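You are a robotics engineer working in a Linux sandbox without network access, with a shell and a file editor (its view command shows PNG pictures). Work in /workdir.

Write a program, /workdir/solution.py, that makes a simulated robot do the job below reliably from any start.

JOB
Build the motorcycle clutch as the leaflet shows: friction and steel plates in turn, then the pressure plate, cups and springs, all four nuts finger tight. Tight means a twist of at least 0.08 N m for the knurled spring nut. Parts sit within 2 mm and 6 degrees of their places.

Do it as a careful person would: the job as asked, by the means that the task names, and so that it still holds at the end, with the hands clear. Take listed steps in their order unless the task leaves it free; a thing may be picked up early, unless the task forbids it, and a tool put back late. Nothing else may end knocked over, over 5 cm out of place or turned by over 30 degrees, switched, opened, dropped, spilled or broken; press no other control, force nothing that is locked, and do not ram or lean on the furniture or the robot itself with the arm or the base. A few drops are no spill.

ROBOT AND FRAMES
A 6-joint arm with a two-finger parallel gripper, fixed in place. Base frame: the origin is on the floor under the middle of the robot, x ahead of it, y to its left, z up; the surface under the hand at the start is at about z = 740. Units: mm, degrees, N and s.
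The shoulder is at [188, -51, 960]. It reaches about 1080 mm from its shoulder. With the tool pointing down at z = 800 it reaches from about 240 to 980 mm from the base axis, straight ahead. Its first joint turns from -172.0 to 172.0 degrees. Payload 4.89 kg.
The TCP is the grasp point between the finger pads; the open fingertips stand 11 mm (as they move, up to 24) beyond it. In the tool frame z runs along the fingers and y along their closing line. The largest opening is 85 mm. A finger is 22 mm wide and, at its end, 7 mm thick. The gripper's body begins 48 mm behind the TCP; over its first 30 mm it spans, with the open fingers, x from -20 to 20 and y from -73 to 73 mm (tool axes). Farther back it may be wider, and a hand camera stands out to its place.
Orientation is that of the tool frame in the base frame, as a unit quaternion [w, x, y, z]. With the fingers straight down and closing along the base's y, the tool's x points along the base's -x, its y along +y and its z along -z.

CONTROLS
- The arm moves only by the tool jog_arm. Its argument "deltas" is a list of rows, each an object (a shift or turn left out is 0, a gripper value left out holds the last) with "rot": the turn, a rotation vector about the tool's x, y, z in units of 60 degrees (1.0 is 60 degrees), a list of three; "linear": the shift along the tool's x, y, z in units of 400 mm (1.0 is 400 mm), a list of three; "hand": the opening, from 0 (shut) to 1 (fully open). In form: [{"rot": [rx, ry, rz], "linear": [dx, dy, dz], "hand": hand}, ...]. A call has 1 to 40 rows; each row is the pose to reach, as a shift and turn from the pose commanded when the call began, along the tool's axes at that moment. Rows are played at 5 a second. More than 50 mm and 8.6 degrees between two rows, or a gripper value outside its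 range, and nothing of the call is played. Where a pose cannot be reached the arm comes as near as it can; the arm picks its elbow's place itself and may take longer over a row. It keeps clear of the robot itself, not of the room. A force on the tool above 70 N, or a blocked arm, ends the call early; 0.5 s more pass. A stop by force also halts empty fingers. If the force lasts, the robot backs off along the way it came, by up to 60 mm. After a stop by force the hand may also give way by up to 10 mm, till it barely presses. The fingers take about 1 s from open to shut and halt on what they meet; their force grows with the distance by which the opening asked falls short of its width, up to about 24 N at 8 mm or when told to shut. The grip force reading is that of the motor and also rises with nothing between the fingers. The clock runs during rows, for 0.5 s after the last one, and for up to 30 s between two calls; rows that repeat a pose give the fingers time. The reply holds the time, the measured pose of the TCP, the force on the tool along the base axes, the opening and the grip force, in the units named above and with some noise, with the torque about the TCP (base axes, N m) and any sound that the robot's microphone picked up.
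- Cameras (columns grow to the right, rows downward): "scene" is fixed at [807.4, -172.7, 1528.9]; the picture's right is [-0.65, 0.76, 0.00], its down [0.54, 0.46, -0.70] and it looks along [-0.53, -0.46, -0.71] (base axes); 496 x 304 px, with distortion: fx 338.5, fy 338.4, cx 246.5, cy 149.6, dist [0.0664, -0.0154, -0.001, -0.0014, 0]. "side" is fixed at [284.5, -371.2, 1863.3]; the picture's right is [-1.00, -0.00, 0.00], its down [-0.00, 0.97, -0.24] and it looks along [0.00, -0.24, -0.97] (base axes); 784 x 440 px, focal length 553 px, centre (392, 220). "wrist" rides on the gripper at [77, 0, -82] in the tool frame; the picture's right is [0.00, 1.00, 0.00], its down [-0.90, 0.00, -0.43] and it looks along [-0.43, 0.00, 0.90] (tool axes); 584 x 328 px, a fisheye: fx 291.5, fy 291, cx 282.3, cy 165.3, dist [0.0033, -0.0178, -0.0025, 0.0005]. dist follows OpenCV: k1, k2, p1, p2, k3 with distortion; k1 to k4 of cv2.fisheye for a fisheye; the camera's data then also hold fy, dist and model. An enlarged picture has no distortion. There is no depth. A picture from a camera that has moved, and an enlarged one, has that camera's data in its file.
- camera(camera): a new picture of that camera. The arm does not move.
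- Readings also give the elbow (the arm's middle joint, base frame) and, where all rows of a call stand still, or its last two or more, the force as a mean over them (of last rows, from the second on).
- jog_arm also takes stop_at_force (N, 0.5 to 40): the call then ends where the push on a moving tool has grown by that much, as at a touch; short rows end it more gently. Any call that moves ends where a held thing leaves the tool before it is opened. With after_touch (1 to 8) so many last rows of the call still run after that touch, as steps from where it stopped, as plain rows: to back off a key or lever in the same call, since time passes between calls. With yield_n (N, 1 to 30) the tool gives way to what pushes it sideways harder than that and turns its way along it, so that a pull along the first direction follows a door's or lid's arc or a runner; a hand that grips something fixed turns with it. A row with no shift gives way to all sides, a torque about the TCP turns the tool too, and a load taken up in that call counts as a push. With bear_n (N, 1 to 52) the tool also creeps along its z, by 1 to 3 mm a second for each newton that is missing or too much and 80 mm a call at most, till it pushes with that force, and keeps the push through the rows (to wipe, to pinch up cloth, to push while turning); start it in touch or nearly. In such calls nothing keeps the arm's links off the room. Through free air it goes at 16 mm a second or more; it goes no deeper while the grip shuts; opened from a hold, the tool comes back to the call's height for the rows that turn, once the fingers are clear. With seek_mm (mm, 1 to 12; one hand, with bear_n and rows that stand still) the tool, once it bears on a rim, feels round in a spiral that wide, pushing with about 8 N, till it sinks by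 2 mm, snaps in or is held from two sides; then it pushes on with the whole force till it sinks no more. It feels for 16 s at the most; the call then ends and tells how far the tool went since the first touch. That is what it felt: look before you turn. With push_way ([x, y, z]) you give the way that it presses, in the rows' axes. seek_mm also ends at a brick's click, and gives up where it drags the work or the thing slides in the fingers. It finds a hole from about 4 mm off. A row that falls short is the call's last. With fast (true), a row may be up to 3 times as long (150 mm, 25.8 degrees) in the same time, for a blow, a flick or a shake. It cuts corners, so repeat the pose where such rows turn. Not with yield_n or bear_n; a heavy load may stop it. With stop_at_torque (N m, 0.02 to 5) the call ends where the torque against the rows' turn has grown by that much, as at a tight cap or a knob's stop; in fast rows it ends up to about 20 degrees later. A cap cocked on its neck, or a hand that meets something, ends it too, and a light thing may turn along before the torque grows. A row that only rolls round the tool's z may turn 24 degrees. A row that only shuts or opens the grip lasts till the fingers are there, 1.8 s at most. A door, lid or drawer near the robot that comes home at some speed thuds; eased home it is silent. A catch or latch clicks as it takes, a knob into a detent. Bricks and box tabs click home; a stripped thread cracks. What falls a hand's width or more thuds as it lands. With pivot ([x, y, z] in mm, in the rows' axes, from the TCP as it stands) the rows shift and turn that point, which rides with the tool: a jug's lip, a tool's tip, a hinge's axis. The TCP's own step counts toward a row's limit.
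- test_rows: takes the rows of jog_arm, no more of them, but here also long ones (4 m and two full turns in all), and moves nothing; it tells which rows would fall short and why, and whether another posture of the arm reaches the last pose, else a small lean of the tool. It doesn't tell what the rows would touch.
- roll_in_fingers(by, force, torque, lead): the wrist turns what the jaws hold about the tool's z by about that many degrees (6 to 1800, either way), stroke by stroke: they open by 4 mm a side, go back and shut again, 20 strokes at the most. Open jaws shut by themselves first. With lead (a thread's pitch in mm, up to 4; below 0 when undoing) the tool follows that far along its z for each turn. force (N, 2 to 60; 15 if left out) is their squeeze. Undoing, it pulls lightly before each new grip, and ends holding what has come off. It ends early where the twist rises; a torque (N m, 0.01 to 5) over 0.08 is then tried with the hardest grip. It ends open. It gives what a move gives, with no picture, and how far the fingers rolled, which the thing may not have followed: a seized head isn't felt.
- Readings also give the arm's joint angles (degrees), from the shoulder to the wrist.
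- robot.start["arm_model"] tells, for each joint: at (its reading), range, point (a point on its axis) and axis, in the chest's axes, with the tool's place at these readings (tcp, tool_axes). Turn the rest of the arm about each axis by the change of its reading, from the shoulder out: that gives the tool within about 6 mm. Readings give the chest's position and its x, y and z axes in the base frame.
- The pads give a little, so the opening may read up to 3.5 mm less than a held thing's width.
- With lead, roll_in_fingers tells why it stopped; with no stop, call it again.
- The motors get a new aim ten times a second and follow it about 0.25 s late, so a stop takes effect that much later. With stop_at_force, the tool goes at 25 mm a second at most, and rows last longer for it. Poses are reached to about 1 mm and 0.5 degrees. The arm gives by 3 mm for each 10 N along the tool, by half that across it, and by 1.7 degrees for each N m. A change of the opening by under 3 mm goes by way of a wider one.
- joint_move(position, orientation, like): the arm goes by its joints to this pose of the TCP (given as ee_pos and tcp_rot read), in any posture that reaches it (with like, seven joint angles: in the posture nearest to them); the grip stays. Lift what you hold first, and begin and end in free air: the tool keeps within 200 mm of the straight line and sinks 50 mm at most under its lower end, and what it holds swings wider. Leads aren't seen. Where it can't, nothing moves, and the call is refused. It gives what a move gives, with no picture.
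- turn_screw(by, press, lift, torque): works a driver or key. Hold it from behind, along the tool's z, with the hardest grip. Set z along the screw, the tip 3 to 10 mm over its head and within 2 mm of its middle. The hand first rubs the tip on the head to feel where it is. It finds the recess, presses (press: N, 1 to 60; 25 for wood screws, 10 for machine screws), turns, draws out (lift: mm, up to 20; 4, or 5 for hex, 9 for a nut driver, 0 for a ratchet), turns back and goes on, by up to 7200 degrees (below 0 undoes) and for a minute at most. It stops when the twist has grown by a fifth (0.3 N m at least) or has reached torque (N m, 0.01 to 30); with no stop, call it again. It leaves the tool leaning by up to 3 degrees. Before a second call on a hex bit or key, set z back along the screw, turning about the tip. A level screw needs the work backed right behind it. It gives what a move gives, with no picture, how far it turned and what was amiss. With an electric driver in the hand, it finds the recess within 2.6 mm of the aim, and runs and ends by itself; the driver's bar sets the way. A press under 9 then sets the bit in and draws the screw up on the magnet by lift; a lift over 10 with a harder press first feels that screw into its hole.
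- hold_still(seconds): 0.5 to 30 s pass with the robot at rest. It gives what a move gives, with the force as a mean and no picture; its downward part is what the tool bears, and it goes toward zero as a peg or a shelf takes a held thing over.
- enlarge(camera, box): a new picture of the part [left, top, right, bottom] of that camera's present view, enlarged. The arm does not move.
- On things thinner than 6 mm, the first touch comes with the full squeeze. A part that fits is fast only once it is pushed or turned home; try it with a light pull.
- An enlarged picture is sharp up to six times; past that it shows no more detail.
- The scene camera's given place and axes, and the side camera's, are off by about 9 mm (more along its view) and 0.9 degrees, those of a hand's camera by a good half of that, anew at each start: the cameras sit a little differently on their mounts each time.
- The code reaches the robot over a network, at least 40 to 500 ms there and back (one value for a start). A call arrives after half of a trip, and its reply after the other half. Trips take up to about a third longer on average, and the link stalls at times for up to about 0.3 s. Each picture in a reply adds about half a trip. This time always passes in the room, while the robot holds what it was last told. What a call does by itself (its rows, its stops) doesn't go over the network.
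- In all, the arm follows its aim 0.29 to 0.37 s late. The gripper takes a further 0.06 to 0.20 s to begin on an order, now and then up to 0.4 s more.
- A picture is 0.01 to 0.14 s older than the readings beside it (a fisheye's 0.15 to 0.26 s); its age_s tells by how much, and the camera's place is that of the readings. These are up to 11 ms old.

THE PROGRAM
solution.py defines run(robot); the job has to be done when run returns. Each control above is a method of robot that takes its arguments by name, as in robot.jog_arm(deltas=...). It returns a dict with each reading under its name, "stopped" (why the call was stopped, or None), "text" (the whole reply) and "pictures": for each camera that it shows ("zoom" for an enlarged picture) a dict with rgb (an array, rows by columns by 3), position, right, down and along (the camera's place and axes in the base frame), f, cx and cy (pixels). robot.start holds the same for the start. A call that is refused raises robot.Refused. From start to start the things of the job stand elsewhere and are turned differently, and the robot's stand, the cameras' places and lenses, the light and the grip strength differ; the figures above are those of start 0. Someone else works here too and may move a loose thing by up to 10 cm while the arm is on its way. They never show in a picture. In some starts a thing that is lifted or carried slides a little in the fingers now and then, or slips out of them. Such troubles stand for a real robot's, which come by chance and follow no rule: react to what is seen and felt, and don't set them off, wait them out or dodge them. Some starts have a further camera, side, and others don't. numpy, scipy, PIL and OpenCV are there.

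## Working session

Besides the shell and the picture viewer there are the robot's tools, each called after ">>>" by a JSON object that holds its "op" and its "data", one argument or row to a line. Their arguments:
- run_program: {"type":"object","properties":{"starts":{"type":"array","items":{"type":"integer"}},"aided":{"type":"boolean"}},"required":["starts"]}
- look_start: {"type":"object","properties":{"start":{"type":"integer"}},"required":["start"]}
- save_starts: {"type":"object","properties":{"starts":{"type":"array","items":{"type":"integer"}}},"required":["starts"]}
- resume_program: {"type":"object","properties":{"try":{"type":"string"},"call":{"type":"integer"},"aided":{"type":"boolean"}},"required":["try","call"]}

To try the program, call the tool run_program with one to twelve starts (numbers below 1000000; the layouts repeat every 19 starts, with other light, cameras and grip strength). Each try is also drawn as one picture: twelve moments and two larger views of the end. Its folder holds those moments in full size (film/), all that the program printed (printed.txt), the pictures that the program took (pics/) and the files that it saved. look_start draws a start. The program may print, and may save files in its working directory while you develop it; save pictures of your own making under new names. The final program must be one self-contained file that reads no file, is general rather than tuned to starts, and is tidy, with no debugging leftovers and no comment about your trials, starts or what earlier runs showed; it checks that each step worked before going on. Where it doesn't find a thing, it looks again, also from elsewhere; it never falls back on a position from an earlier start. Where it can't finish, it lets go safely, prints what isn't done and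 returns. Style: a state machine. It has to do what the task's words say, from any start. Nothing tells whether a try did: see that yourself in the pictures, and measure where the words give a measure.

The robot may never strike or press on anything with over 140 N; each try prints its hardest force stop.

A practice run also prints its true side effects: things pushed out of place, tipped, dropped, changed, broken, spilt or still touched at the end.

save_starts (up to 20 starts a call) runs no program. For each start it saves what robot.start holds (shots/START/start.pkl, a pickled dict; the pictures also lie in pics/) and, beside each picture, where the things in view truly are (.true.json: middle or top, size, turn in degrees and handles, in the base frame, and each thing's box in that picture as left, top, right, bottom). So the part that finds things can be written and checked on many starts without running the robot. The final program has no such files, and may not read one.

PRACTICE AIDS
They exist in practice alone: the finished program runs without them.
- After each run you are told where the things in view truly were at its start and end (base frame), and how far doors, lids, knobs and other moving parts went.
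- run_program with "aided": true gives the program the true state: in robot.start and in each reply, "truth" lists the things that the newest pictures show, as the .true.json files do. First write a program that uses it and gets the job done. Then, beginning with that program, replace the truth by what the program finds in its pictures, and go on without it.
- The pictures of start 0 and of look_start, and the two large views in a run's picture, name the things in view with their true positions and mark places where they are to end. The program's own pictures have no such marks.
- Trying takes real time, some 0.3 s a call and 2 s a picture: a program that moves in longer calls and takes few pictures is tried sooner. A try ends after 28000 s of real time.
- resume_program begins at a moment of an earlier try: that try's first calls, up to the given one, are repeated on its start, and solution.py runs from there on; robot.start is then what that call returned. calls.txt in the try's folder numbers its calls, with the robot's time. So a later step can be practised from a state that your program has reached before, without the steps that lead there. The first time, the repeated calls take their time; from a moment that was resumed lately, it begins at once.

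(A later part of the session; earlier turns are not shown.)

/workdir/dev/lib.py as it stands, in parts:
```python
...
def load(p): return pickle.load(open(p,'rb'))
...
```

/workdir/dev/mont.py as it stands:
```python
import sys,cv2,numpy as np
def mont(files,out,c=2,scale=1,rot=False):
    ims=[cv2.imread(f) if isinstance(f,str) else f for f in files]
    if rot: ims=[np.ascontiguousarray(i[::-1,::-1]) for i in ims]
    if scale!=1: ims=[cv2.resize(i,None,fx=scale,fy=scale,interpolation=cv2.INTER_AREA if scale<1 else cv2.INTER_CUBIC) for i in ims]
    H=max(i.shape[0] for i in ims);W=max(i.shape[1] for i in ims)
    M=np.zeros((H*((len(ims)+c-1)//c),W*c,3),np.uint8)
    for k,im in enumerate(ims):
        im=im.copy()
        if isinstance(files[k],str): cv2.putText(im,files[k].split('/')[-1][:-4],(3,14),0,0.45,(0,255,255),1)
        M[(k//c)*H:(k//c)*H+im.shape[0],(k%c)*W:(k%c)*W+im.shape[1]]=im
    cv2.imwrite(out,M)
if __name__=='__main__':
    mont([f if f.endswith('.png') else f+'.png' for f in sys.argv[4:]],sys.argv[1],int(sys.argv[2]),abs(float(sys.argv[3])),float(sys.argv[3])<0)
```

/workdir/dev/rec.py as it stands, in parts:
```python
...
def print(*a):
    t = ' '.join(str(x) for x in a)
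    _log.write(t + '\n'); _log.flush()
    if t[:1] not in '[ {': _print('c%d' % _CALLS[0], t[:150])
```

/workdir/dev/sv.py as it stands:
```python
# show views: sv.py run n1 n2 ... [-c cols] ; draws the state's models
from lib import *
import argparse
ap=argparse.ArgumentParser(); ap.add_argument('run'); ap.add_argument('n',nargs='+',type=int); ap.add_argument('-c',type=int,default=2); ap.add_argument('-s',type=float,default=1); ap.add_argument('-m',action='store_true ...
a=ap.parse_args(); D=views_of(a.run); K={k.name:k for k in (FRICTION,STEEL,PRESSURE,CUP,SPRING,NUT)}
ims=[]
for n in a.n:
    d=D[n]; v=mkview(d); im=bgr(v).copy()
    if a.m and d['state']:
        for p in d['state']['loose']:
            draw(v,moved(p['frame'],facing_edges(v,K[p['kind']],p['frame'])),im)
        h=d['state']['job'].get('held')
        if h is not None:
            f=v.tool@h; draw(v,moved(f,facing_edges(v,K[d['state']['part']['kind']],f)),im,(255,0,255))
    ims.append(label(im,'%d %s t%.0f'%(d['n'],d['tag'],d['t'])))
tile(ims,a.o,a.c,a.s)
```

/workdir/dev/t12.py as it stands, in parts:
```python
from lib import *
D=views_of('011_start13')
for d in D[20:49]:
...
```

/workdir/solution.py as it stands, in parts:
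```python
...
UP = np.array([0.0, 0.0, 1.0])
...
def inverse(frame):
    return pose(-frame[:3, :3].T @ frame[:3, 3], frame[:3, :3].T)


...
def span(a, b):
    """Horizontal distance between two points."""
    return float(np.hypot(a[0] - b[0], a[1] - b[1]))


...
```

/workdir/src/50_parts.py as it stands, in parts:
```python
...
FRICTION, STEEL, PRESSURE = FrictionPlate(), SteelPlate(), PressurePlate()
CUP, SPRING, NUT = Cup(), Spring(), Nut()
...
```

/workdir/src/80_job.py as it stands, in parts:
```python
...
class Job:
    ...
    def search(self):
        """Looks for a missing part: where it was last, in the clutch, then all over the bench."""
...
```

>>> {"op": "run_program", "data": {
  "starts": [13,16,5,0,6],
  "aided": true
}}

```text
start 13: the program ran to its end; ended at 973 s after 148 calls; force stops 0; side effects: none; picture: runs/014_start13/film.png
truly, at the start (base frame, mm): friction plate middle [617.0, -128.0, 755.0], turned -135.0 degrees; steel clutch plate middle [348.0, -397.0, 754.0], turned -132.0 degrees; friction plate middle [737.0, -249.0, 755.0], turned -139.0 degrees; steel clutch plate middle [468.0, -517.0, 754.0], turned -137.0 degrees; friction plate middle [741.0, 19.0, 753.0], turned -136.0 degrees; steel clutch plate middle [234.0, -510.0, 754.0], turned -136.0 degrees; friction plate middle [857.0, -128.0, 755.0], turned -138.0 degrees; pressure plate middle [349.0, -638.0, 764.0], turned -161.0 degrees; spring cup middle [510.0, -343.0, 750.0], turned 120.0 degrees; clutch spring middle [443.0, -216.0, 755.0], turned -137.0 degrees; spring cup middle [458.0, -316.0, 750.0], turned -128.0 degrees; clutch spring middle [516.0, -262.0, 755.0], turned 174.0 degrees; spring cup middle [522.0, -183.0, 750.0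], turned 43.0 degrees; clutch spring middle [356.0, -262.0, 755.0], turned -56.0 degrees; spring cup middle [665.0, -464.0, 750.0], turned -71.0 degrees; clutch spring middle [470.0, -156.0, 755.0], turned -10.0 degrees
truly, at the end (base frame, mm): friction plate middle [617.0, -128.0, 755.0], turned -135.0 degrees; steel clutch plate middle [348.0, -397.0, 754.0], turned -132.0 degrees; friction plate middle [598.0, -378.0, 774.0], turned -135.0 degrees; steel clutch plate middle [598.0, -378.0, 788.0], turned -136.0 degrees; friction plate middle [741.0, 19.0, 753.0], turned -136.0 degrees; steel clutch plate middle [234.0, -510.0, 754.0], turned -136.0 degrees; friction plate middle [857.0, -128.0, 755.0], turned -138.0 degrees; pressure plate middle [349.0, -638.0, 764.0], turned -161.0 degrees; spring cup middle [510.0, -343.0, 750.0], turned 120.0 degrees; clutch spring middle [443.0, -216.0, 755.0], turned -137.0 degrees; spring cup middle [458.0, -316.0, 750.0], turned -128.0 degrees; clutch spring middle [516.0, -262.0, 755.0], turned 174.0 degrees; spring cup middle [522.0, -183.0, 750.0], turned 43.0 degrees; clutch spring middle [356.0, -262.0, 755.0], turned -56.0 degrees; spring cup middle [665.0, -464.0, 750.0], turned -71.0 degrees; clutch spring middle [470.0, -156.0, 755.0], turned -10.0 degrees
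c66 check: the steel plate does not sit in its place
c70 inspect: no grip fits the steel plate
c72 inspect: no grip fits the steel plate
c74 inspect: no grip fits the steel plate
c76 inspect: no grip fits the steel plate
c78 inspect: no grip fits the steel plate
c80 inspect: no grip fits the steel plate
c82 inspect: no grip fits the steel plate
c84 inspect: no grip fits the steel plate
c86 inspect: no grip fits the steel plate
c88 inspect: no grip fits the steel plate
c90 inspect: no grip fits the steel plate
c92 inspect: no grip fits the steel plate
c94 inspect: no grip fits the steel plate
c96 inspect: no grip fits the steel plate
c98 inspect: no grip fits the steel plate
c100 inspect: no grip fits the steel plate
c102 inspect: no grip fits the steel plate
c104 inspect: no grip fits the steel plate
c106 inspect: no grip fits the steel plate
c108 inspect: no grip fits the steel plate
c110 inspect: no grip fits the steel plate
c112 inspect: no grip fits the steel plate
c114 inspect: no grip fits the steel plate
c116 inspect: no grip fits the steel plate
c118 inspect: no grip fits the steel plate
c120 inspect: no grip fits the steel plate
c122 inspect: no grip fits the steel plate
c124 inspect: no grip fits the steel plate
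c126 inspect: no grip fits the steel plate
c128 inspect: no grip fits the steel plate
c130 inspect: no grip fits the steel plate
c132 inspect: no grip fits the steel plate
c134 inspect: no grip fits the steel plate
c136 inspect: no grip fits the steel plate
c138 inspect: no grip fits the steel plate
c140 inspect: no grip fits the steel plate
c142 inspect: no grip fits the steel plate
c144 inspect: no grip fits the steel plate
c146 inspect: no grip fits the steel plate
c148 inspect: no grip fits the steel plate
c148 END t973 seated 1 troubles 41

start 16: the program ran to its end; ended at 1557 s after 558 calls; force stops 0; side effects: none; picture: runs/014_start16/film.png
truly, at the start (base frame, mm): friction plate middle [477.0, 545.0, 755.0], turned -90.0 degrees; steel clutch plate middle [477.0, 165.0, 754.0], turned -87.0 degrees; friction plate middle [647.0, 545.0, 755.0], turned -94.0 degrees; steel clutch plate middle [647.0, 165.0, 754.0], turned -92.0 degrees; friction plate middle [477.0, 735.0, 755.0], turned -87.0 degrees; steel clutch plate middle [476.0, 11.0, 754.0], turned -88.0 degrees; friction plate middle [647.0, 715.0, 755.0], turned -93.0 degrees; pressure plate middle [725.0, 94.0, 760.0], turned 163.0 degrees; spring cup middle [435.0, 338.0, 750.0], turned 22.0 degrees; clutch spring middle [724.0, 409.0, 755.0], turned -63.0 degrees; spring cup middle [443.0, 416.0, 750.0], turned 88.0 degrees; clutch spring middle [757.0, 319.0, 755.0], turned -87.0 degrees; spring cup middle [547.0, 334.0, 750.0], turned -171.0 degrees; clutch spring middle [715.0, 447.0, 755.0], turned 7.0 degrees; spring cup middle [473.0, 285.0, 750.0], turned -87.0 degrees; clutch spring middle [544.0, 280.0, 755.0], turned -165.0 degrees
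truly, at the end (base frame, mm): friction plate middle [639.0, 355.0, 780.0], turned -90.0 degrees; steel clutch plate middle [640.0, 355.0, 777.0], turned -90.0 degrees; friction plate middle [641.0, 355.0, 774.0], turned -90.0 degrees; steel clutch plate middle [640.0, 355.0, 784.0], turned -89.0 degrees; friction plate middle [640.0, 355.0, 793.0], turned -90.0 degrees; steel clutch plate middle [639.0, 355.0, 790.0], turned 0.0 degrees; friction plate middle [640.0, 355.0, 787.0], turned -90.0 degrees; pressure plate middle [640.0, 355.0, 806.0], turned 179.0 degrees; spring cup middle [618.0, 377.0, 791.0], turned -28.0 degrees; clutch spring middle [662.0, 377.0, 798.0], turned -63.0 degrees; spring cup middle [661.0, 333.0, 791.0], turned 71.0 degrees; clutch spring middle [661.0, 333.0, 798.0], turned -118.0 degrees; spring cup middle [618.0, 333.0, 791.0], turned -159.0 degrees; clutch spring middle [618.0, 377.0, 798.0], turned 47.0 degrees; spring cup middle [661.0, 377.0, 791.0], turned -70.0 degrees; clutch spring middle [617.0, 333.0, 798.0], turned -136.0 degrees
c3 find_basket: the basket is not in sight
c216 insert: the cup does not go down to its place
c228 insert: the cup does not go down to its place
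c263 insert: the cup does not go down to its place
c297 insert: the cup does not go down to its place
c411 check: the spring does not sit in its place
c558 END t1557 seated 20 troubles 6

start 5: the program ran to its end; ended at 899 s after 149 calls; force stops 0; side effects: none; picture: runs/014_start5/film.png
truly, at the start (base frame, mm): friction plate middle [545.0, -577.0, 755.0], turned 180.0 degrees; steel clutch plate middle [165.0, -577.0, 754.0], turned -177.0 degrees; friction plate middle [545.0, -747.0, 755.0], turned 176.0 degrees; steel clutch plate middle [165.0, -748.0, 754.0], turned 179.0 degrees; friction plate middle [741.0, -571.0, 755.0], turned -176.0 degrees; steel clutch plate middle [4.0, -573.0, 754.0], turned -179.0 degrees; friction plate middle [715.0, -747.0, 755.0], turned 177.0 degrees; pressure plate middle [93.0, -722.0, 766.0], turned -90.0 degrees; spring cup middle [386.0, -630.0, 750.0], turned -120.0 degrees; clutch spring middle [428.0, -622.0, 755.0], turned -4.0 degrees; spring cup middle [383.0, -565.0, 750.0], turned -41.0 degrees; clutch spring middle [298.0, -593.0, 755.0], turned 179.0 degrees; spring cup middle [377.0, -842.0, 750.0], turned 147.0 degrees; clutch spring middle [106.0, -477.0, 755.0], turned -50.0 degrees; spring cup middle [440.0, -480.0, 750.0], turned 91.0 degrees; clutch spring middle [285.0, -522.0, 755.0], turned 110.0 degrees
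truly, at the end (base frame, mm): friction plate middle [545.0, -577.0, 755.0], turned 180.0 degrees; steel clutch plate middle [355.0, -740.0, 789.0], turned 180.0 degrees; friction plate middle [355.0, -740.0, 774.0], turned -180.0 degrees; steel clutch plate middle [165.0, -748.0, 754.0], turned 179.0 degrees; friction plate middle [741.0, -571.0, 755.0], turned -176.0 degrees; steel clutch plate middle [4.0, -573.0, 754.0], turned -179.0 degrees; friction plate middle [715.0, -747.0, 755.0], turned 177.0 degrees; pressure plate middle [93.0, -722.0, 766.0], turned -90.0 degrees; spring cup middle [386.0, -630.0, 750.0], turned -120.0 degrees; clutch spring middle [428.0, -622.0, 755.0], turned -4.0 degrees; spring cup middle [383.0, -565.0, 750.0], turned -41.0 degrees; clutch spring middle [298.0, -593.0, 755.0], turned 179.0 degrees; spring cup middle [377.0, -842.0, 750.0], turned 147.0 degrees; clutch spring middle [106.0, -477.0, 755.0], turned -50.0 degrees; spring cup middle [440.0, -480.0, 750.0], turned 91.0 degrees; clutch spring middle [285.0, -522.0, 755.0], turned 110.0 degrees
c67 check: the steel plate does not sit in its place
c71 inspect: no grip fits the steel plate
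c73 inspect: no grip fits the steel plate
c75 inspect: no grip fits the steel plate
c77 inspect: no grip fits the steel plate
c79 inspect: no grip fits the steel plate
c81 inspect: no grip fits the steel plate
c83 inspect: no grip fits the steel plate
c85 inspect: no grip fits the steel plate
c87 inspect: no grip fits the steel plate
c89 inspect: no grip fits the steel plate
c91 inspect: no grip fits the steel plate
c93 inspect: no grip fits the steel plate
c95 inspect: no grip fits the steel plate
c97 inspect: no grip fits the steel plate
c99 inspect: no grip fits the steel plate
c101 inspect: no grip fits the steel plate
c103 inspect: no grip fits the steel plate
c105 inspect: no grip fits the steel plate
c107 inspect: no grip fits the steel plate
c109 inspect: no grip fits the steel plate
c111 inspect: no grip fits the steel plate
c113 inspect: no grip fits the steel plate
c115 inspect: no grip fits the steel plate
c117 inspect: no grip fits the steel plate
c119 inspect: no grip fits the steel plate
c121 inspect: no grip fits the steel plate
c123 inspect: no grip fits the steel plate
c125 inspect: no grip fits the steel plate
c127 inspect: no grip fits the steel plate
c129 inspect: no grip fits the steel plate
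c131 inspect: no grip fits the steel plate
c133 inspect: no grip fits the steel plate
c135 inspect: no grip fits the steel plate
c137 inspect: no grip fits the steel plate
c139 inspect: no grip fits the steel plate
c141 inspect: no grip fits the steel plate
c143 inspect: no grip fits the steel plate
c145 inspect: no grip fits the steel plate
c147 inspect: no grip fits the steel plate
c149 inspect: no grip fits the steel plate
c149 END t898 seated 1 troubles 41

start 0: the program ran to its end; ended at 1701 s after 616 calls; force stops 0; side effects: none; picture: runs/014_start0/film.png
truly, at the start (base frame, mm): friction plate middle [395.0, -577.0, 755.0], turned 180.0 degrees; steel clutch plate middle [15.0, -577.0, 754.0], turned -177.0 degrees; friction plate middle [395.0, -747.0, 755.0], turned 176.0 degrees; steel clutch plate middle [15.0, -747.0, 754.0], turned 178.0 degrees; friction plate middle [587.0, -557.0, 753.0], turned -171.0 degrees; steel clutch plate middle [-156.0, -577.0, 754.0], turned -179.0 degrees; friction plate middle [565.0, -747.0, 755.0], turned 177.0 degrees; pressure plate middle [-200.0, -563.0, 766.0], turned 27.0 degrees; spring cup middle [294.0, -615.0, 750.0], turned -92.0 degrees; clutch spring middle [213.0, -861.0, 755.0], turned -89.0 degrees; spring cup middle [192.0, -635.0, 750.0], turned -116.0 degrees; clutch spring middle [157.0, -494.0, 755.0], turned -16.0 degrees; spring cup middle [162.0, -566.0, 750.0], turned -167.0 degrees; clutch spring middle [242.0, -633.0, 755.0], turned 75.0 degrees; spring cup middle [133.0, -621.0, 750.0], turned -135.0 degrees; clutch spring middle [178.0, -846.0, 755.0], turned -35.0 degrees
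truly, at the end (base frame, mm): friction plate middle [205.0, -739.0, 780.0], turned 180.0 degrees; steel clutch plate middle [205.0, -740.0, 784.0], turned -179.0 degrees; friction plate middle [205.0, -740.0, 774.0], turned 180.0 degrees; steel clutch plate middle [205.0, -741.0, 777.0], turned -180.0 degrees; friction plate middle [205.0, -740.0, 793.0], turned 90.0 degrees; steel clutch plate middle [205.0, -741.0, 790.0], turned 180.0 degrees; friction plate middle [205.0, -740.0, 787.0], turned -180.0 degrees; pressure plate middle [204.0, -740.0, 806.0], turned 1.0 degrees; spring cup middle [226.0, -718.0, 791.0], turned -137.0 degrees; clutch spring middle [182.0, -719.0, 798.0], turned -89.0 degrees; spring cup middle [182.0, -719.0, 791.0], turned -96.0 degrees; clutch spring middle [184.0, -762.0, 798.0], turned -45.0 degrees; spring cup middle [183.0, -762.0, 791.0], turned -165.0 degrees; clutch spring middle [226.0, -718.0, 798.0], turned 76.0 degrees; spring cup middle [227.0, -762.0, 791.0], turned -138.0 degrees; clutch spring middle [227.0, -762.0, 798.0], turned -35.0 degrees
c75 carry: stopped in row 7: the held thing left the tool; the commanded pose is now the measured one
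c538 inspect: no grip fits the nut
c540 inspect: no grip fits the nut
c542 inspect: no grip fits the nut
c544 inspect: no grip fits the nut
c546 inspect: no grip fits the nut
c548 inspect: no grip fits the nut
c550 inspect: no grip fits the nut
c552 inspect: no grip fits the nut
c554 inspect: no grip fits the nut
c556 inspect: no grip fits the nut
c558 inspect: no grip fits the nut
c560 inspect: no grip fits the nut
c562 inspect: no grip fits the nut
c564 inspect: no grip fits the nut
c566 inspect: no grip fits the nut
c568 inspect: no grip fits the nut
c570 inspect: no grip fits the nut
c572 inspect: no grip fits the nut
c574 inspect: no grip fits the nut
c576 inspect: no grip fits the nut
c578 inspect: no grip fits the nut
c580 inspect: no grip fits the nut
c582 inspect: no grip fits the nut
c584 inspect: no grip fits the nut
c586 inspect: no grip fits the nut
c588 inspect: no grip fits the nut
c590 inspect: no grip fits the nut
c592 inspect: no grip fits the nut
c594 inspect: no grip fits the nut
c596 inspect: no grip fits the nut
c598 inspect: no grip fits the nut
c600 inspect: no grip fits the nut
c602 inspect: no grip fits the nut
c604 inspect: no grip fits the nut
c606 inspect: no grip fits the nut
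c608 inspect: no grip fits the nut
c610 inspect: no grip fits the nut
c612 inspect: no grip fits the nut
c614 inspect: no grip fits the nut
c616 inspect: no grip fits the nut
c616 END t1700 seated 19 troubles 41

start 6: the program ran to its end; ended at 1734 s after 597 calls; force stops 0; side effects: none; picture: runs/014_start6/film.png
truly, at the start (base frame, mm): friction plate middle [345.0, -527.0, 755.0], turned 180.0 degrees; steel clutch plate middle [-35.0, -527.0, 754.0], turned -177.0 degrees; friction plate middle [345.0, -697.0, 755.0], turned 176.0 degrees; steel clutch plate middle [-35.0, -697.0, 754.0], turned 178.0 degrees; friction plate middle [507.0, -529.0, 755.0], turned -177.0 degrees; steel clutch plate middle [-205.0, -526.0, 754.0], turned 180.0 degrees; friction plate middle [515.0, -697.0, 755.0], turned 177.0 degrees; pressure plate middle [-213.0, -629.0, 765.0], turned -2.0 degrees; spring cup middle [190.0, -796.0, 750.0], turned -90.0 degrees; clutch spring middle [146.0, -837.0, 755.0], turned 11.0 degrees; spring cup middle [232.0, -537.0, 750.0], turned -67.0 degrees; clutch spring middle [159.0, -433.0, 755.0], turned -20.0 degrees; spring cup middle [182.0, -552.0, 750.0], turned -16.0 degrees; clutch spring middle [146.0, -786.0, 755.0], turned -25.0 degrees; spring cup middle [210.0, -602.0, 750.0], turned -127.0 degrees; clutch spring middle [3.0, -792.0, 755.0], turned 26.0 degrees
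truly, at the end (base frame, mm): friction plate middle [155.0, -690.0, 780.0], turned -180.0 degrees; steel clutch plate middle [155.0, -689.0, 784.0], turned 180.0 degrees; friction plate middle [155.0, -690.0, 774.0], turned 180.0 degrees; steel clutch plate middle [155.0, -690.0, 777.0], turned 180.0 degrees; friction plate middle [155.0, -690.0, 787.0], turned 180.0 degrees; steel clutch plate middle [155.0, -691.0, 790.0], turned 180.0 degrees; friction plate middle [155.0, -690.0, 793.0], turned -180.0 degrees; pressure plate middle [155.0, -690.0, 806.0], turned -90.0 degrees; spring cup middle [133.0, -668.0, 791.0], turned -90.0 degrees; clutch spring middle [133.0, -712.0, 798.0], turned -19.0 degrees; spring cup middle [177.0, -712.0, 791.0], turned -117.0 degrees; clutch spring middle [133.0, -668.0, 798.0], turned -5.0 degrees; spring cup middle [133.0, -711.0, 791.0], turned -35.0 degrees; clutch spring middle [177.0, -712.0, 798.0], turned -11.0 degrees; spring cup middle [177.0, -668.0, 791.0], turned -142.0 degrees; clutch spring middle [177.0, -668.0, 798.0], turned 26.0 degrees
c3 find_basket: the basket is not in sight
c129 carry: stopped in row 8: the held thing left the tool; the commanded pose is now the measured one
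c182 carry: no route
c183 carry: no route
c184 carry: no route
c185 carry: no route
c186 carry: no route
c187 carry: no route
c188 carry: no route
c281 insert: the cup does not go down to its place
c315 insert: the cup does not go down to its place
c325 insert: the cup does not go down to its place
c597 END t1734 seated 20 troubles 12
```

```bash
cd /workdir; sed -n '/inspect #16/,/inspect #18/p' runs/014_start16/log.txt | cut -c1-520; echo; sed -n '/inspect #1 /,/recover/p' runs/014_start13/log.txt | cut -c1-200;  sed -n '/inspect #1 /,/recover/p' runs/014_start5/log.txt | cut -c1-200
```

```text
[c432 t744] inspect #16 nut (-25.8 150.6 -0.0 y-89.6 t0.0)
[c434 t746] pick lean 0 sq 1 open 30.4 low 0
    fit pick v111 d [-0.31 -0.89 -0.51] [-0. -0. -0.] a0.87
[c439 t756] carry 
    fit see_held v112 d [ 0.14 -0.01  0.06] [ 0.3 -0.5  0. ] a1.00
[c443 t762] insert 
    fit see_held v113 d [-0.03 -0.03 -0.02] [ 0.1 -0.2  0. ] a0.98
   short 1.5 [ 0.11 -0.12 -0.46] [-0.8 -0.1  3.6]
[c447 t767] tighten 
{'stopped': None, 'time_s': 832.4, 'ee_pos': [617.9, 333.1, 848.4], 'contact_force': [0.3, -0.3, 0.2], 'ft_torque': [0.01, 0.01, -0.01], 'grip_width': 28.5} ['chest axes: [[1.0, 0.0, 0.0], [0.0, 1.0, 0.0], [0.0, 0.0, 1.0]]', 'fingers rolled: 1020.0', 'strokes: 7']
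{'stopped': None, 'time_s': 895.8, 'ee_pos': [618.3, 333.0, 847.3], 'contact_force': [0.6, -0.3, -0.3], 'ft_torque': [0.01, -0.01, -0.01], 'grip_width': 28.5} ['chest axes: [[1.0, 0.0, 0.0], [0.0, 1.0, 0.0], [0.0, 0.0, 1.0]]', 'fingers rolled: 900.0', 'strokes: 6']
{'stopped': 'the twist at the wrist rose to the torque asked for', 'time_s': 932.6, 'ee_pos': [618.7, 333.2, 847.5], 'contact_force': [-0.2, -0.6, -0.4], 'ft_torque': [0.0, -0.03, 0.0], 'grip_width': 28.5} ['chest axes: [[1.0, 0.0, 0.0], [0.0, 1.0, 0.0], [0.0, 0.0, 1.0]]', 'fingers rolled: 230.0', 'strokes: 4', 'stopped: the twist at the wrist rose to the torque asked for']
[c453 t933] check 
   sits nut (0.1 0.4 -5.2 y0.0 t0.1) a0.87 c0.36
[c456 t936] inspect #17 nut (47.0 152.4 -0.0 y-89.6 t0.0)
[c458 t938] pick lean 0 sq 1 open 30.4 low 0
    fit pick v119 d [-0.56 -0.32 -0.9 ] [ 0.1 -0.1 -0. ] a0.80
[c463 t949] carry 
    fit see_held v120 d [-0.03  0.06  0.19] [ 0.1 -0.6  0. ] a0.93
[c467 t954] insert 
    fit see_held v121 d [-0.02  0.09 -0.04] [-0.1  0.  -0. ] a0.90
   short 0.8 [ 0.42  0.12 -1.18] [ 1.1 -1.9  1.8]
[c473 t962] tighten 
{'stopped': None, 'time_s': 1027.7, 'ee_pos': [618.4, 377.0, 846.2], 'contact_force': [0.5, -0.8, 0.3], 'ft_torque': [0.01, 0.0, -0.03], 'grip_width': 28.3} ['chest axes: [[1.0, 0.0, 0.0], [0.0, 1.0, 0.0], [0.0, 0.0, 1.0]]', 'fingers rolled: 1040.0', 'strokes: 7']
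{'stopped': None, 'time_s': 1092.7, 'ee_pos': [618.0, 376.7, 844.8], 'contact_force': [-0.3, 1.1, -0.1], 'ft_torque': [0.03, 0.02, 0.0], 'grip_width': 28.3} ['chest axes: [[1.0, 0.0, 0.0], [0.0, 1.0, 0.0], [0.0, 0.0, 1.0]]', 'fingers rolled: 900.0', 'strokes: 6']
{'stopped': 'the twist at the wrist rose to the torque asked for', 'time_s': 1128.9, 'ee_pos': [618.0, 376.6, 844.7], 'contact_force': [0.4, -1.4, 0.2], 'ft_torque': [0.0, 0.0, -0.03], 'grip_width': 28.3} ['chest axes: [[1.0, 0.0, 0.0], [0.0, 1.0, 0.0], [0.0, 0.0, 1.0]]', 'fingers rolled: 230.0', 'strokes: 4', 'stopped: the twist at the wrist rose to the torque asked for']
[c479 t1129] check 
   sits nut (0.0 -0.1 -5.5 y0.0 t0.1) a0.83 c0.58
[c482 t1133] inspect #18 nut (-20.3 250.9 -0.0 y-89.6 t0.0)

[c46 t96] inspect #1 steel plate (-190.3 -7.6 12.7 y-2.0 t0.5)
[c48 t99] pick lean 0 sq 1 open 28.4 low 0
    fit pick v18 d [0.41 0.27 0.68] [-0.3  0.   0. ] a0.91
[c53 t110] carry 
    fit see_held v19 d [-0.08  0.08 -0.01] [-0.   0.1  0. ] a0.88
[c57 t116] insert 
    fit see_held v20 d [-0.02 -0.    0.02] [ 0.  -0.1  0. ] a0.90
[c61 t123] check 
   sits steel plate (0.8 0.0 13.2 y-0.0 t3.3) a0.50 c1.00
   sits steel plate (0.8 0.1 13.1 y0.0 t3.3) a0.49 c1.00
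check: the steel plate does not sit in its place
[c66 t128] recover 
[c68 t131] inspect #1 steel plate (0.8 0.1 48.8 y0.2 t3.3)
inspect: no grip fits the steel plate
[c70 t144] recover 
[c70 t144] inspect #1 steel plate (0.6 0.3 48.6 y0.0 t3.6)
inspect: no grip fits the steel plate
[c72 t168] recover 
[c72 t168] inspect #1 steel plate (0.6 0.4 48.6 y0.0 t3.9)
inspect: no grip fits the steel plate
[c74 t191] recover 
[c74 t191] inspect #1 steel plate (0.6 0.2 48.7 y0.0 t3.7)
inspect: no grip fits the steel plate
[c76 t217] recover 
[c76 t217] inspect #1 steel plate (-0.1 0.2 47.5 y-0.2 t6.8)
inspect: no grip fits the steel plate
[c78 t240] recover 
[c78 t240] inspect #1 steel plate (-0.1 0.0 47.0 y-0.2 t9.8)
inspect: no grip fits the steel plate
[c80 t260] recover 
[c80 t260] inspect #1 steel plate (-0.0 -0.0 47.0 y-0.2 t10.1)
inspect: no grip fits the steel plate
[c82 t280] recover 
[c82 t280] inspect #1 steel plate (-0.0 -0.0 47.1 y-0.2 t10.2)
inspect: no grip fits the steel plate
[c84 t302] recover 
[c84 t302] inspect #1 steel plate (-0.0 -0.0 47.0 y-0.2 t10.2)
inspect: no grip fits the steel plate
[c86 t322] recover 
[c86 t322] inspect #1 steel plate (-0.0 0.1 47.1 y-0.2 t10.2)
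inspect: no grip fits the steel plate
[c88 t346] recover 
[c88 t346] inspect #1 steel plate (-0.0 0.1 47.1 y-0.2 t10.2)
inspect: no grip fits the steel plate
[c90 t366] recover 
[c90 t366] inspect #1 steel plate (-0.0 0.1 47.1 y-0.2 t10.2)
inspect: no grip fits the steel plate
[c92 t387] recover 
[c92 t387] inspect #1 steel plate (-0.0 0.1 47.1 y-0.2 t10.3)
inspect: no grip fits the steel plate
[c94 t407] recover 
[c94 t407] inspect #1 steel plate (-0.0 0.1 47.1 y-0.2 t10.2)
inspect: no grip fits the steel plate
[c96 t428] recover 
[c96 t428] inspect #1 steel plate (-0.0 0.1 47.1 y-0.2 t10.3)
inspect: no grip fits the steel plate
[c98 t449] recover 
[c98 t449] inspect #1 steel plate (-0.0 -0.0 47.0 y-0.2 t10.2)
inspect: no grip fits the steel plate
[c100 t470] recover 
[c100 t470] inspect #1 steel plate (-0.0 -0.0 47.0 y-0.2 t10.2)
inspect: no grip fits the steel plate
[c102 t491] recover 
[c102 t491] inspect #1 steel plate (-0.0 -0.0 47.0 y-0.2 t10.2)
inspect: no grip fits the steel plate
[c104 t511] recover 
[c104 t511] inspect #1 steel plate (-0.0 -0.0 47.0 y-0.2 t10.1)
inspect: no grip fits the steel plate
[c106 t532] recover 
[c106 t532] inspect #1 steel plate (-0.0 -0.0 47.0 y-0.2 t10.2)
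inspect: no grip fits the steel plate
[c108 t552] recover 
[c108 t552] inspect #1 steel plate (-0.0 -0.0 47.0 y-0.2 t10.2)
inspect: no grip fits the steel plate
[c110 t573] recover 
[c110 t573] inspect #1 steel plate (-0.0 -0.0 47.1 y-0.2 t10.2)
inspect: no grip fits the steel plate
[c112 t593] recover 
[c112 t593] inspect #1 steel plate (-0.0 -0.0 47.0 y-0.2 t10.2)
inspect: no grip fits the steel plate
[c114 t614] recover 
[c114 t614] inspect #1 steel plate (-0.0 0.0 47.0 y-0.2 t10.2)
inspect: no grip fits the steel plate
[c116 t635] recover 
[c116 t635] inspect #1 steel plate (-0.0 -0.0 47.0 y-0.2 t10.2)
inspect: no grip fits the steel plate
[c118 t656] recover 
[c118 t656] inspect #1 steel plate (-0.0 -0.0 47.0 y-0.2 t10.2)
inspect: no grip fits the steel plate
[c120 t677] recover 
[c120 t677] inspect #1 steel plate (-0.0 -0.0 47.0 y-0.2 t10.2)
inspect: no grip fits the steel plate
[c122 t697] recover 
[c122 t697] inspect #1 steel plate (-0.0 -0.0 47.0 y-0.2 t10.2)
inspect: no grip fits the steel plate
[c124 t719] recover 
[c124 t719] inspect #1 steel plate (-0.0 -0.0 47.0 y-0.2 t10.2)
inspect: no grip fits the steel plate
[c126 t740] recover 
[c126 t740] inspect #1 steel plate (-0.0 -0.0 47.0 y-0.2 t10.2)
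inspect: no grip fits the steel plate
[c128 t762] recover 
[c128 t762] inspect #1 steel plate (-0.0 -0.0 47.0 y-0.2 t10.2)
inspect: no grip fits the steel plate
[c130 t784] recover 
[c130 t784] inspect #1 steel plate (-0.0 -0.0 47.1 y-0.2 t10.2)
inspect: no grip fits the steel plate
[c132 t805] recover 
[c132 t805] inspect #1 steel plate (-0.0 -0.0 47.0 y-0.2 t10.2)
inspect: no grip fits the steel plate
[c134 t826] recover 
[c134 t826] inspect #1 steel plate (-0.0 -0.0 47.0 y-0.2 t10.2)
inspect: no grip fits the steel plate
[c136 t847] recover 
[c136 t847] inspect #1 steel plate (-0.0 -0.0 47.0 y-0.2 t10.2)
inspect: no grip fits the steel plate
[c138 t867] recover 
[c138 t867] inspect #1 steel plate (-0.0 -0.0 47.0 y-0.2 t10.2)
inspect: no grip fits the steel plate
[c140 t889] recover 
[c140 t889] inspect #1 steel plate (-0.0 -0.0 47.0 y-0.2 t10.2)
inspect: no grip fits the steel plate
[c142 t910] recover 
[c142 t910] inspect #1 steel plate (-0.0 -0.0 47.0 y-0.2 t10.2)
inspect: no grip fits the steel plate
[c144 t933] recover 
[c144 t933] inspect #1 steel plate (-0.0 -0.0 47.0 y-0.2 t10.2)
inspect: no grip fits the steel plate
[c146 t953] recover 
[c146 t953] inspect #1 steel plate (-0.0 -0.0 47.0 y-0.2 t10.2)
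inspect: no grip fits the steel plate
END t973 seated 1 troubles 41
[c44 t90] inspect #1 steel plate (-189.6 163.3 12.6 y3.0 t0.1)
[c46 t94] pick lean 0 sq 1 open 28.4 low 0
    fit pick v18 d [ 0.12 -0.08  0.47] [-0.2  0.2  0. ] a0.88
[c51 t106] carry 
    fit see_held v19 d [ 0.11  0.15 -0.03] [0.1 0.1 0. ] a0.85
[c55 t112] insert 
    fit see_held v20 d [ 0.01 -0.07 -0.04] [ 0.1 -0.1 -0. ] a0.92
[c62 t122] check 
   sits steel plate (0.0 0.2 12.9 y0.3 t3.9) a0.50 c1.00
   sits steel plate (-0.1 0.4 13.1 y0.3 t4.9) a0.53 c1.00
check: the steel plate does not sit in its place
[c67 t128] recover 
[c69 t130] inspect #1 steel plate (0.0 0.5 47.5 y45.0 t10.6)
inspect: no grip fits the steel plate
[c71 t146] recover 
[c71 t146] inspect #1 steel plate (0.1 0.5 47.4 y45.0 t10.6)
inspect: no grip fits the steel plate
[c73 t168] recover 
[c73 t168] inspect #1 steel plate (0.5 0.0 47.2 y44.9 t10.4)
inspect: no grip fits the steel plate
[c75 t188] recover 
[c75 t188] inspect #1 steel plate (0.2 0.7 47.5 y45.0 t10.4)
inspect: no grip fits the steel plate
[c77 t211] recover 
[c77 t211] inspect #1 steel plate (-0.4 -0.1 47.3 y44.9 t10.3)
inspect: no grip fits the steel plate
[c79 t232] recover 
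[c79 t232] inspect #1 steel plate (0.3 0.2 47.3 y45.0 t10.5)
inspect: no grip fits the steel plate
[c81 t251] recover 
[c81 t251] inspect #1 steel plate (-0.4 0.3 47.2 y45.0 t10.4)
inspect: no grip fits the steel plate
[c83 t269] recover 
[c83 t269] inspect #1 steel plate (0.3 0.1 47.3 y45.0 t10.5)
inspect: no grip fits the steel plate
[c85 t288] recover 
[c85 t288] inspect #1 steel plate (0.3 0.7 47.3 y45.1 t10.4)
inspect: no grip fits the steel plate
[c87 t307] recover 
[c87 t307] inspect #1 steel plate (-0.3 -0.1 47.3 y45.0 t10.4)
inspect: no grip fits the steel plate
[c89 t327] recover 
[c89 t327] inspect #1 steel plate (0.3 0.1 47.2 y45.0 t10.5)
inspect: no grip fits the steel plate
[c91 t349] recover 
[c91 t349] inspect #1 steel plate (-0.2 0.5 47.3 y45.0 t10.4)
inspect: no grip fits the steel plate
[c93 t368] recover 
[c93 t368] inspect #1 steel plate (-0.3 0.1 47.2 y45.0 t10.4)
inspect: no grip fits the steel plate
[c95 t386] recover 
[c95 t386] inspect #1 steel plate (-0.3 0.1 47.2 y45.0 t10.4)
inspect: no grip fits the steel plate
[c97 t404] recover 
[c97 t404] inspect #1 steel plate (-0.3 0.4 47.4 y45.1 t10.3)
inspect: no grip fits the steel plate
[c99 t422] recover 
[c99 t422] inspect #1 steel plate (0.1 0.0 47.2 y45.0 t10.4)
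inspect: no grip fits the steel plate
[c101 t441] recover 
[c101 t441] inspect #1 steel plate (0.0 0.4 47.6 y45.0 t10.3)
inspect: no grip fits the steel plate
[c103 t460] recover 
[c103 t460] inspect #1 steel plate (-0.2 0.1 47.3 y45.0 t10.4)
inspect: no grip fits the steel plate
[c105 t478] recover 
[c105 t478] inspect #1 steel plate (0.4 0.2 47.3 y45.0 t10.5)
inspect: no grip fits the steel plate
[c107 t499] recover 
[c107 t499] inspect #1 steel plate (0.0 0.5 47.3 y45.0 t10.3)
inspect: no grip fits the steel plate
[c109 t518] recover 
[c109 t518] inspect #1 steel plate (-0.1 0.0 47.3 y45.0 t10.5)
inspect: no grip fits the steel plate
[c111 t537] recover 
[c111 t537] inspect #1 steel plate (0.3 0.5 47.4 y45.1 t10.4)
inspect: no grip fits the steel plate
[c113 t555] recover 
[c113 t555] inspect #1 steel plate (-0.2 0.5 47.2 y45.0 t10.5)
inspect: no grip fits the steel plate
[c115 t574] recover 
[c115 t574] inspect #1 steel plate (0.4 0.0 47.4 y45.1 t10.5)
inspect: no grip fits the steel plate
[c117 t593] recover 
[c117 t593] inspect #1 steel plate (-0.1 0.7 47.6 y45.0 t10.3)
inspect: no grip fits the steel plate
[c119 t612] recover 
[c119 t612] inspect #1 steel plate (-0.2 0.2 47.3 y45.0 t10.3)
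inspect: no grip fits the steel plate
[c121 t630] recover 
[c121 t630] inspect #1 steel plate (0.3 0.4 47.1 y45.0 t10.5)
inspect: no grip fits the steel plate
[c123 t648] recover 
[c123 t648] inspect #1 steel plate (-0.1 0.4 47.3 y45.0 t10.5)
inspect: no grip fits the steel plate
[c125 t666] recover 
[c125 t666] inspect #1 steel plate (0.0 -0.1 47.4 y45.0 t10.5)
inspect: no grip fits the steel plate
[c127 t685] recover 
[c127 t685] inspect #1 steel plate (0.4 0.6 47.4 y45.1 t10.4)
inspect: no grip fits the steel plate
[c129 t704] recover 
[c129 t704] inspect #1 steel plate (-0.2 0.3 47.4 y45.0 t10.3)
inspect: no grip fits the steel plate
[c131 t723] recover 
[c131 t723] inspect #1 steel plate (0.3 0.1 47.3 y45.1 t10.5)
inspect: no grip fits the steel plate
[c133 t743] recover 
[c133 t743] inspect #1 steel plate (0.2 0.9 47.5 y45.1 t10.3)
inspect: no grip fits the steel plate
[c135 t764] recover 
[c135 t764] inspect #1 steel plate (-0.4 -0.1 47.3 y45.0 t10.3)
inspect: no grip fits the steel plate
[c137 t783] recover 
[c137 t783] inspect #1 steel plate (0.4 0.3 47.4 y45.0 t10.6)
inspect: no grip fits the steel plate
[c139 t802] recover 
[c139 t802] inspect #1 steel plate (-0.3 0.4 47.5 y45.0 t10.4)
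inspect: no grip fits the steel plate
[c141 t822] recover 
[c141 t822] inspect #1 steel plate (0.2 0.3 47.3 y45.0 t10.5)
inspect: no grip fits the steel plate
[c143 t841] recover 
[c143 t841] inspect #1 steel plate (0.1 0.7 47.4 y45.0 t10.4)
inspect: no grip fits the steel plate
[c145 t861] recover 
[c145 t861] inspect #1 steel plate (-0.4 0.5 47.3 y45.0 t10.5)
inspect: no grip fits the steel plate
[c147 t880] recover 
[c147 t880] inspect #1 steel plate (0.3 0.4 47.5 y45.0 t10.4)
inspect: no grip fits the steel plate
END t898 seated 1 troubles 41
```

```bash
cd /workdir/dev && cat >> lib.py <<'E'
def states_of(run):
    out=[]
    with open(glob.glob(f'/workdir/runs/{run}*/states.pkl')[0],'rb') as f:
        while True:
            try: out.append(pickle.load(f))
            except EOFError: return out
def trace_of(run):
    import re
    T={}
    for l in open(glob.glob(f'/workdir/runs/{run}*/trace.txt')[0]):
        m=re.search(r'ee_pos=(\[.*?\])',l)
        if m: T[int(l.split()[0])]=np.array(eval(m.group(1)))
    return T
KK={k.name:k for k in (FRICTION,STEEL,PRESSURE,CUP,SPRING,NUT)}
E
cat > t16.py <<'E'
from lib import *
for run in ('011_start13','011_start16','014_start13','014_start5','014_start0','014_start6','014_start16'):
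    S=states_of(run); T=trace_of(run)
    for i,s in enumerate(S):
        if s['name']=='check' and s['S']['part']['kind']=='steel plate':
            J=s['S']['job']; F=s['S']['bench']['frame']; tool=J['release'].copy(); tool[:3,3]=T[s['call']]
            P=inverse(F)@tool@J['held']; g=(inverse(F)@tool)[:3,3]; near=g*[1,1,0]/np.hypot(*g[:2]); side=np.cross(UP,near)
            out='%s #%d near %.2f side %.2f z %.1f grip %s'%(run,len(s['S']['seated']),P[:3,3]@near,P[:3,3]@side,P[2,3],g[:2].round())
            if S[i+1]['name']=='recover':
                L=[p for p in S[-1]['S']['loose'] if p['kind']=='steel plate' and span(p['frame'][:3,3],F[:3,3])<10][0]; n=(inverse(F)@L['frame'])[:3,2]
                out+=' HUNG high side: near %.2f side %.2f'%(-n@near,-n@side)
            print(out)
E
python3 t16.py; ls -la ../runs/014_start0/views.pkl; python3 sv.py 014_start13 20 21 22 23 -s 0.9
```

```text
-rw-r--r-- 1 agent agent 77271204 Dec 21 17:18 ../runs/014_start0/views.pklTraceback (most recent call last):
  File "/workdir/dev/t16.py", line 7, in <module>
    P=inverse(F)@tool@J['held']; g=(inverse(F)@tool)[:3,3]; near=g*[1,1,0]/np.hypot(*g[:2]); side=np.cross(UP,near)
      ~~~~~~~~~~~~~~~^~~~~~~~~~
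ValueError: matmul: Input operand 1 does not have enough dimensions (has 0, gufunc core with signature (n?,k),(k,m?)->(n?,m?) requires 1)
```

View /workdir/v/a.png

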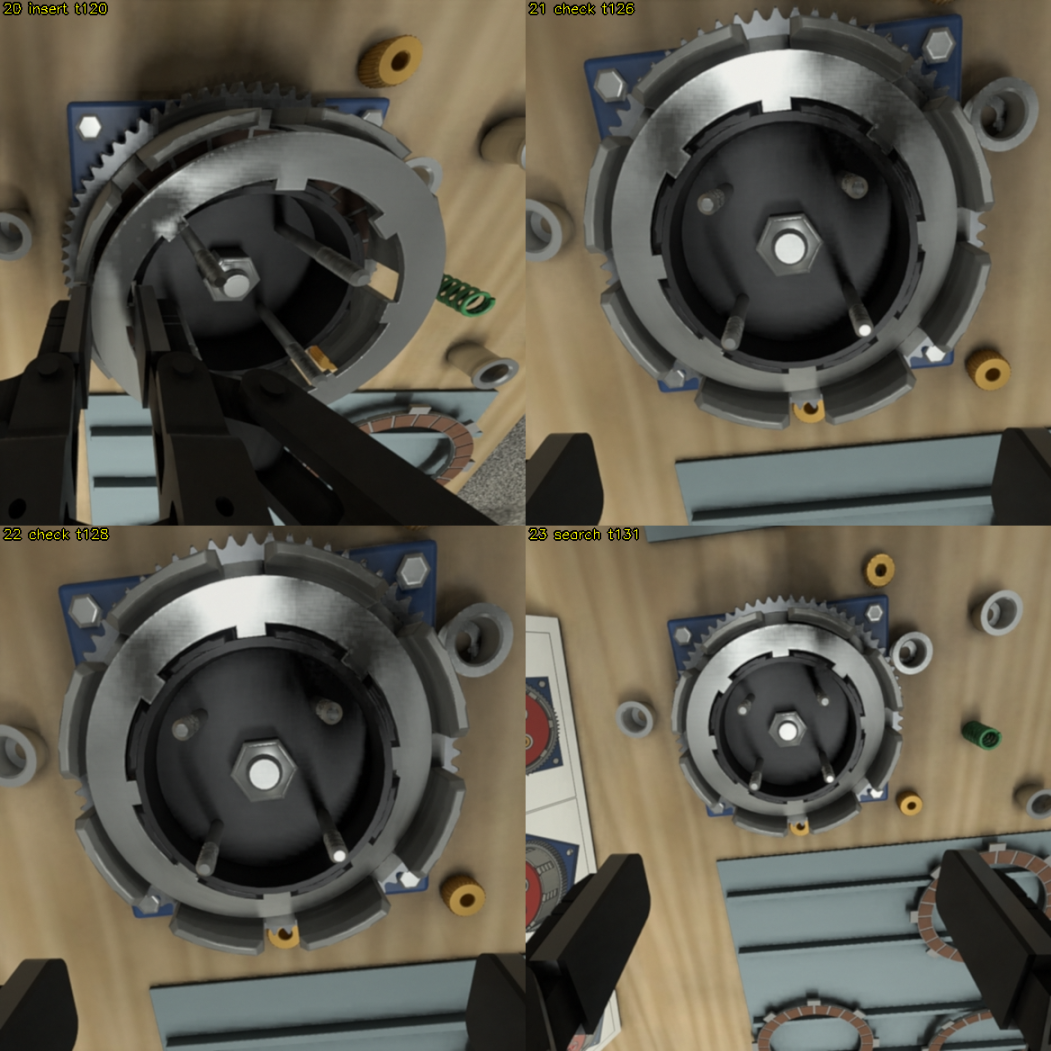

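```bash
cd /workdir/dev && cat > t16.py <<'E'
from lib import *
for run in sys.argv[1:]:
    S=states_of(run); T=trace_of(run)
    V={}
    for i,s in enumerate(S):
        if s['name']=='check' and s['S']['part']['kind']=='steel plate':
            J=s['S']['job']; F=s['S']['bench']['frame']; tool=J['release'].copy(); tool[:3,3]=T[s['call']]
            P=inverse(F)@tool@S[i-1]['S']['job']['held']; g=(inverse(F)@tool)[:3,3]; near=g*[1,1,0]/np.hypot(*g[:2]); side=np.cross(UP,near)
            out='%s #%d near %.2f side %.2f z %.1f grip %s'%(run,len(s['S']['seated']),P[:3,3]@near,P[:3,3]@side,P[2,3],g[:2].round())
            if S[i+1]['name']=='recover':
                L=[p for p in S[min(i+40,len(S)-1)]['S']['loose'] if p['kind']=='steel plate' and span(p['frame'][:3,3],F[:3,3])<10]
                for L in L: n=(inverse(F)@L['frame'])[:3,2]; out+=' HUNG high side: near %.2f side %.2f'%(-n@near,-n@side)
            print(out)
E
python3 t16.py 011_start13 011_start16 014_start13 014_start5 014_start0 014_start6 014_start16; sed -n 58,62p ../runs/014_start13/trace.txt | cut -c1-200
```

```text
011_start13 #1 near 0.15 side 0.19 z 67.1 grip [ -0. -54.]
011_start13 #3 near 0.92 side -0.07 z 67.2 grip [  0. -55.]
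011_start13 #5 near 0.01 side -0.22 z 70.1 grip [  0. -55.]
011_start16 #1 near 0.24 side 0.16 z 66.9 grip [  0. -54.]
014_start13 #1 near -0.14 side -0.51 z 67.1 grip [ -1. -54.] HUNG high side: near 0.11 side -0.14
014_start5 #1 near 0.50 side -0.74 z 67.4 grip [ 0. 55.] HUNG high side: near -0.17 side 0.07
014_start0 #1 near 0.17 side -0.21 z 66.6 grip [ -0. -55.]
014_start0 #3 near -0.45 side -0.10 z 67.0 grip [  0. -55.]
014_start0 #5 near -0.10 side 0.03 z 67.8 grip [  0. -55.]
014_start6 #1 near 0.22 side 0.13 z 66.7 grip [  0. -54.]
014_start6 #3 near 0.14 side 0.37 z 67.0 grip [  1. -54.]
014_start6 #5 near -0.23 side -0.12 z 67.0 grip [ -0. -54.]
014_start16 #1 near -0.39 side -0.00 z 67.4 grip [ -0. -54.]
014_start16 #3 near -0.23 side 0.03 z 66.5 grip [  1. -54.]
014_start16 #5 near 0.02 side -0.02 z 69.1 grip [ 0. 55.]
58 insert jog_arm time_s=119.0 ee_pos=[635.1, -418.3, 827.0] contact_force=[-0.4, 0.3, -1.4] ft_torque=[-0.05, -0.02, -0.02] grip_width=16.3
59 insert jog_arm time_s=120.4 ee_pos=[635.3, -417.2, 827.6] contact_force=[-0.6, 0.6, -0.5] ft_torque=[-0.04, -0.06, 0.04] grip_width=16.3
60 insert enlarge 
61 insert jog_arm time_s=123.0 ee_pos=[635.2, -417.5, 827.2] contact_force=[0.2, -1.0, 0.2] ft_torque=[0.01, 0.0, -0.01] grip_width=24.0
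62 check jog_arm time_s=124.3 ee_pos=[635.6, -417.7, 863.4] contact_force=[0.6, -1.0, 0.8] ft_torque=[0.02, -0.01, 0.02] grip_width=24.0
```

```bash
cd /workdir && head -5 runs/014_start16/log.txt | cut -c1-150; head -5 runs/014_start6/log.txt | cut -c1-150; grep -B8 -A1 "does not go down" runs/014_start16/log.txt | grep -v "^\[" | cut -c1-130 | head -40; grep -B3 -A6 "spring does not sit" runs/014_start16/log.txt | cut -c1-130; grep -B1 -m1 "no grip" runs/014_start0/log.txt; grep -B5 -m1 "no route" runs/014_start6/log.txt| cut -c1-130;  grep -A14 "c188 .*recover" runs/014_start6/log.txt| cut -c1-130; cd dev; python3 sv.py 014_start16 0 1 -s 0.7 -o ../v/a.png;  python3 sv.py 014_start6 0 1 -s 0.7 -o ../v/b.png; python3 -c "
import cv2,numpy as np
cv2.imwrite('../v/a.png',np.vstack([cv2.imread('../v/a.png'),cv2.imread('../v/b.png')]))"
```

```text
[c0 t0] find_basket 
find_basket: the basket is not in sight
[c3 t4] recover 
[c3 t4] find_basket 
    fit find_basket v1 d [-0.55  1.46 -0.97] [0.5 0.1 0.2] a0.88
[c0 t0] find_basket 
find_basket: the basket is not in sight
[c3 t4] recover 
[c3 t4] find_basket 
    fit find_basket v1 d [-1.29  0.99  2.66] [-0.3  0.  -0.1] a0.85
    fit pick v59 d [ 0.12 -0.22 -0.19] [ 0.1 -0.1  0. ] a0.81
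    fit see_held v60 d [-0.18  0.01  0.28] [ 0.   0.1 -0. ] a0.82
    fit see_held v61 d [-0.11 -0.05  0.13] [ 0.  -0.1  0. ] a0.85
   short 11.9 [-0.13  0.02 11.9 ] [ 0.8 -0.1 -0.2]
insert: the cup does not go down to its place
    fit see_held v62 d [0.18 0.08 0.22] [-0.1  1.2  0. ] a0.76
    fit see_held v62 d [0.22 0.04 0.27] [0.  1.4 0. ] a0.81
    fit see_held v62 d [0.4  0.08 0.11] [-0.1  1.7 -0.1] a0.81
    fit see_held v63 d [0.09 0.   0.01] [ 0.   0.2 -0. ] a0.81
   short 11.5 [-0.37  0.65 11.55] [0. 1. 1.]
insert: the cup does not go down to its place
--
    fit see_held v69 d [-0.93  0.41 -0.35] [-0.8 -3.2 -0. ] a0.73
    fit see_held v69 d [-1.17  0.6  -0.17] [-1.4 -3.6 -0. ] a0.80
    fit see_held v69 d [-1.29  0.62 -0.07] [-1.4 -3.8 -0. ] a0.81
    fit see_held v70 d [-0.13  0.14  0.22] [-0.4 -0.5 -0. ] a0.78
    fit see_held v70 d [-0.21  0.22  0.33] [-0.7 -0.5 -0. ] a0.76
    fit see_held v70 d [-0.23  0.21  0.36] [-0.6 -0.5 -0.1] a0.74
   short 11.1 [ 0.04 -0.57 11.13] [-0.1 -0.2  0. ]
insert: the cup does not go down to its place
--
    fit see_held v76 d [ 0.1  -0.06  0.3 ] [ 0.5 -0.2  0. ] a0.78
    fit see_held v76 d [ 0.02 -0.14  0.41] [ 0.7 -0.2  0. ] a0.76
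    fit see_held v76 d [ 0.14 -0.13  0.34] [ 0.7 -0.  -0.1] a0.79
    fit see_held v77 d [ 0.02 -0.01 -0.03] [0.2 0.1 0. ] a0.78
    fit see_held v77 d [ 0.1   0.08 -0.1 ] [-0.1  0.2 -0. ] a0.77
    fit see_held v77 d [ 0.09  0.08 -0.1 ] [-0.1  0.1 -0.1] a0.77
   short 10.4 [ 0.84 -0.05 10.39] [ 0.3 -0.5  0.2]
insert: the cup does not go down to its place
[c406 t694] check 
   sits spring (-0.1 -0.0 0.7 y-0.0 t0.2) a0.68 c0.42
   sits spring (-0.2 0.1 1.1 y-0.0 t0.2) a0.72 c0.42
check: the spring does not sit in its place
[c411 t700] recover 
[c411 t700] search 
   sits spring (0.2 0.4 1.4 y-0.0 t0.3) a0.62 c1.00
   sits spring (0.9 0.7 -5.2 y-0.0 t0.2) a0.40 c0.00
[c413 t702] inspect #15 spring (-36.2 -116.2 -0.0 y-89.6 t0.0)
[c415 t710] pick lean 0 sq 1 open 27.6 low 0
[c536 t1501] inspect #19 nut (-229.2 261.2 0.0 y-1.0 t0.0)
inspect: no grip fits the nut
    fit see_held v48 d [-0.14 -0.05  0.06] [-0.1  0.2 -0. ] a1.00
[c171 t268] inspect #5 steel plate (-360.9 163.6 12.9 y-0.0 t0.3)
[c174 t272] pick lean 48 sq 0 open 28.4 low 0
    fit pick v50 d [-1.46 -1.52  1.69] [-0.  -1.4  0. ] a0.88
[c181 t287] carry 
carry: no route
[c188 t300] recover 
[c188 t300] carry 
    fit see_held v51 d [-0.74 -0.55  0.52] [0.3 0.9 0.2] a0.95
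[c191 t306] set_aside 
    fit see_held v52 d [-0.22 -0.06  0.2 ] [-0.3  0.2 -0.2] a1.00
[c199 t316] inspect #5 steel plate (189.7 162.6 12.0 y0.0 t0.1)
[c202 t320] pick lean 0 sq 1 open 28.4 low 0
    fit pick v54 d [ 1.   -0.24  0.32] [-0.4  0.7  0.2] a0.72
[c209 t330] carry 
    fit see_held v55 d [-0.26 -0.48  0.46] [-0.2 -0.6  0.1] a0.91
[c213 t336] insert 
    fit see_held v56 d [ 0.01 -0.06 -0.03] [-0. -0.  0.] a0.86
[c218 t342] check 
   sits steel plate (-0.2 -1.4 0.7 y-0.2 t0.2) a0.91 c1.00
[c221 t344] inspect #6 friction plate (362.0 -53.2 7.9 y41.4 t7.0)
```

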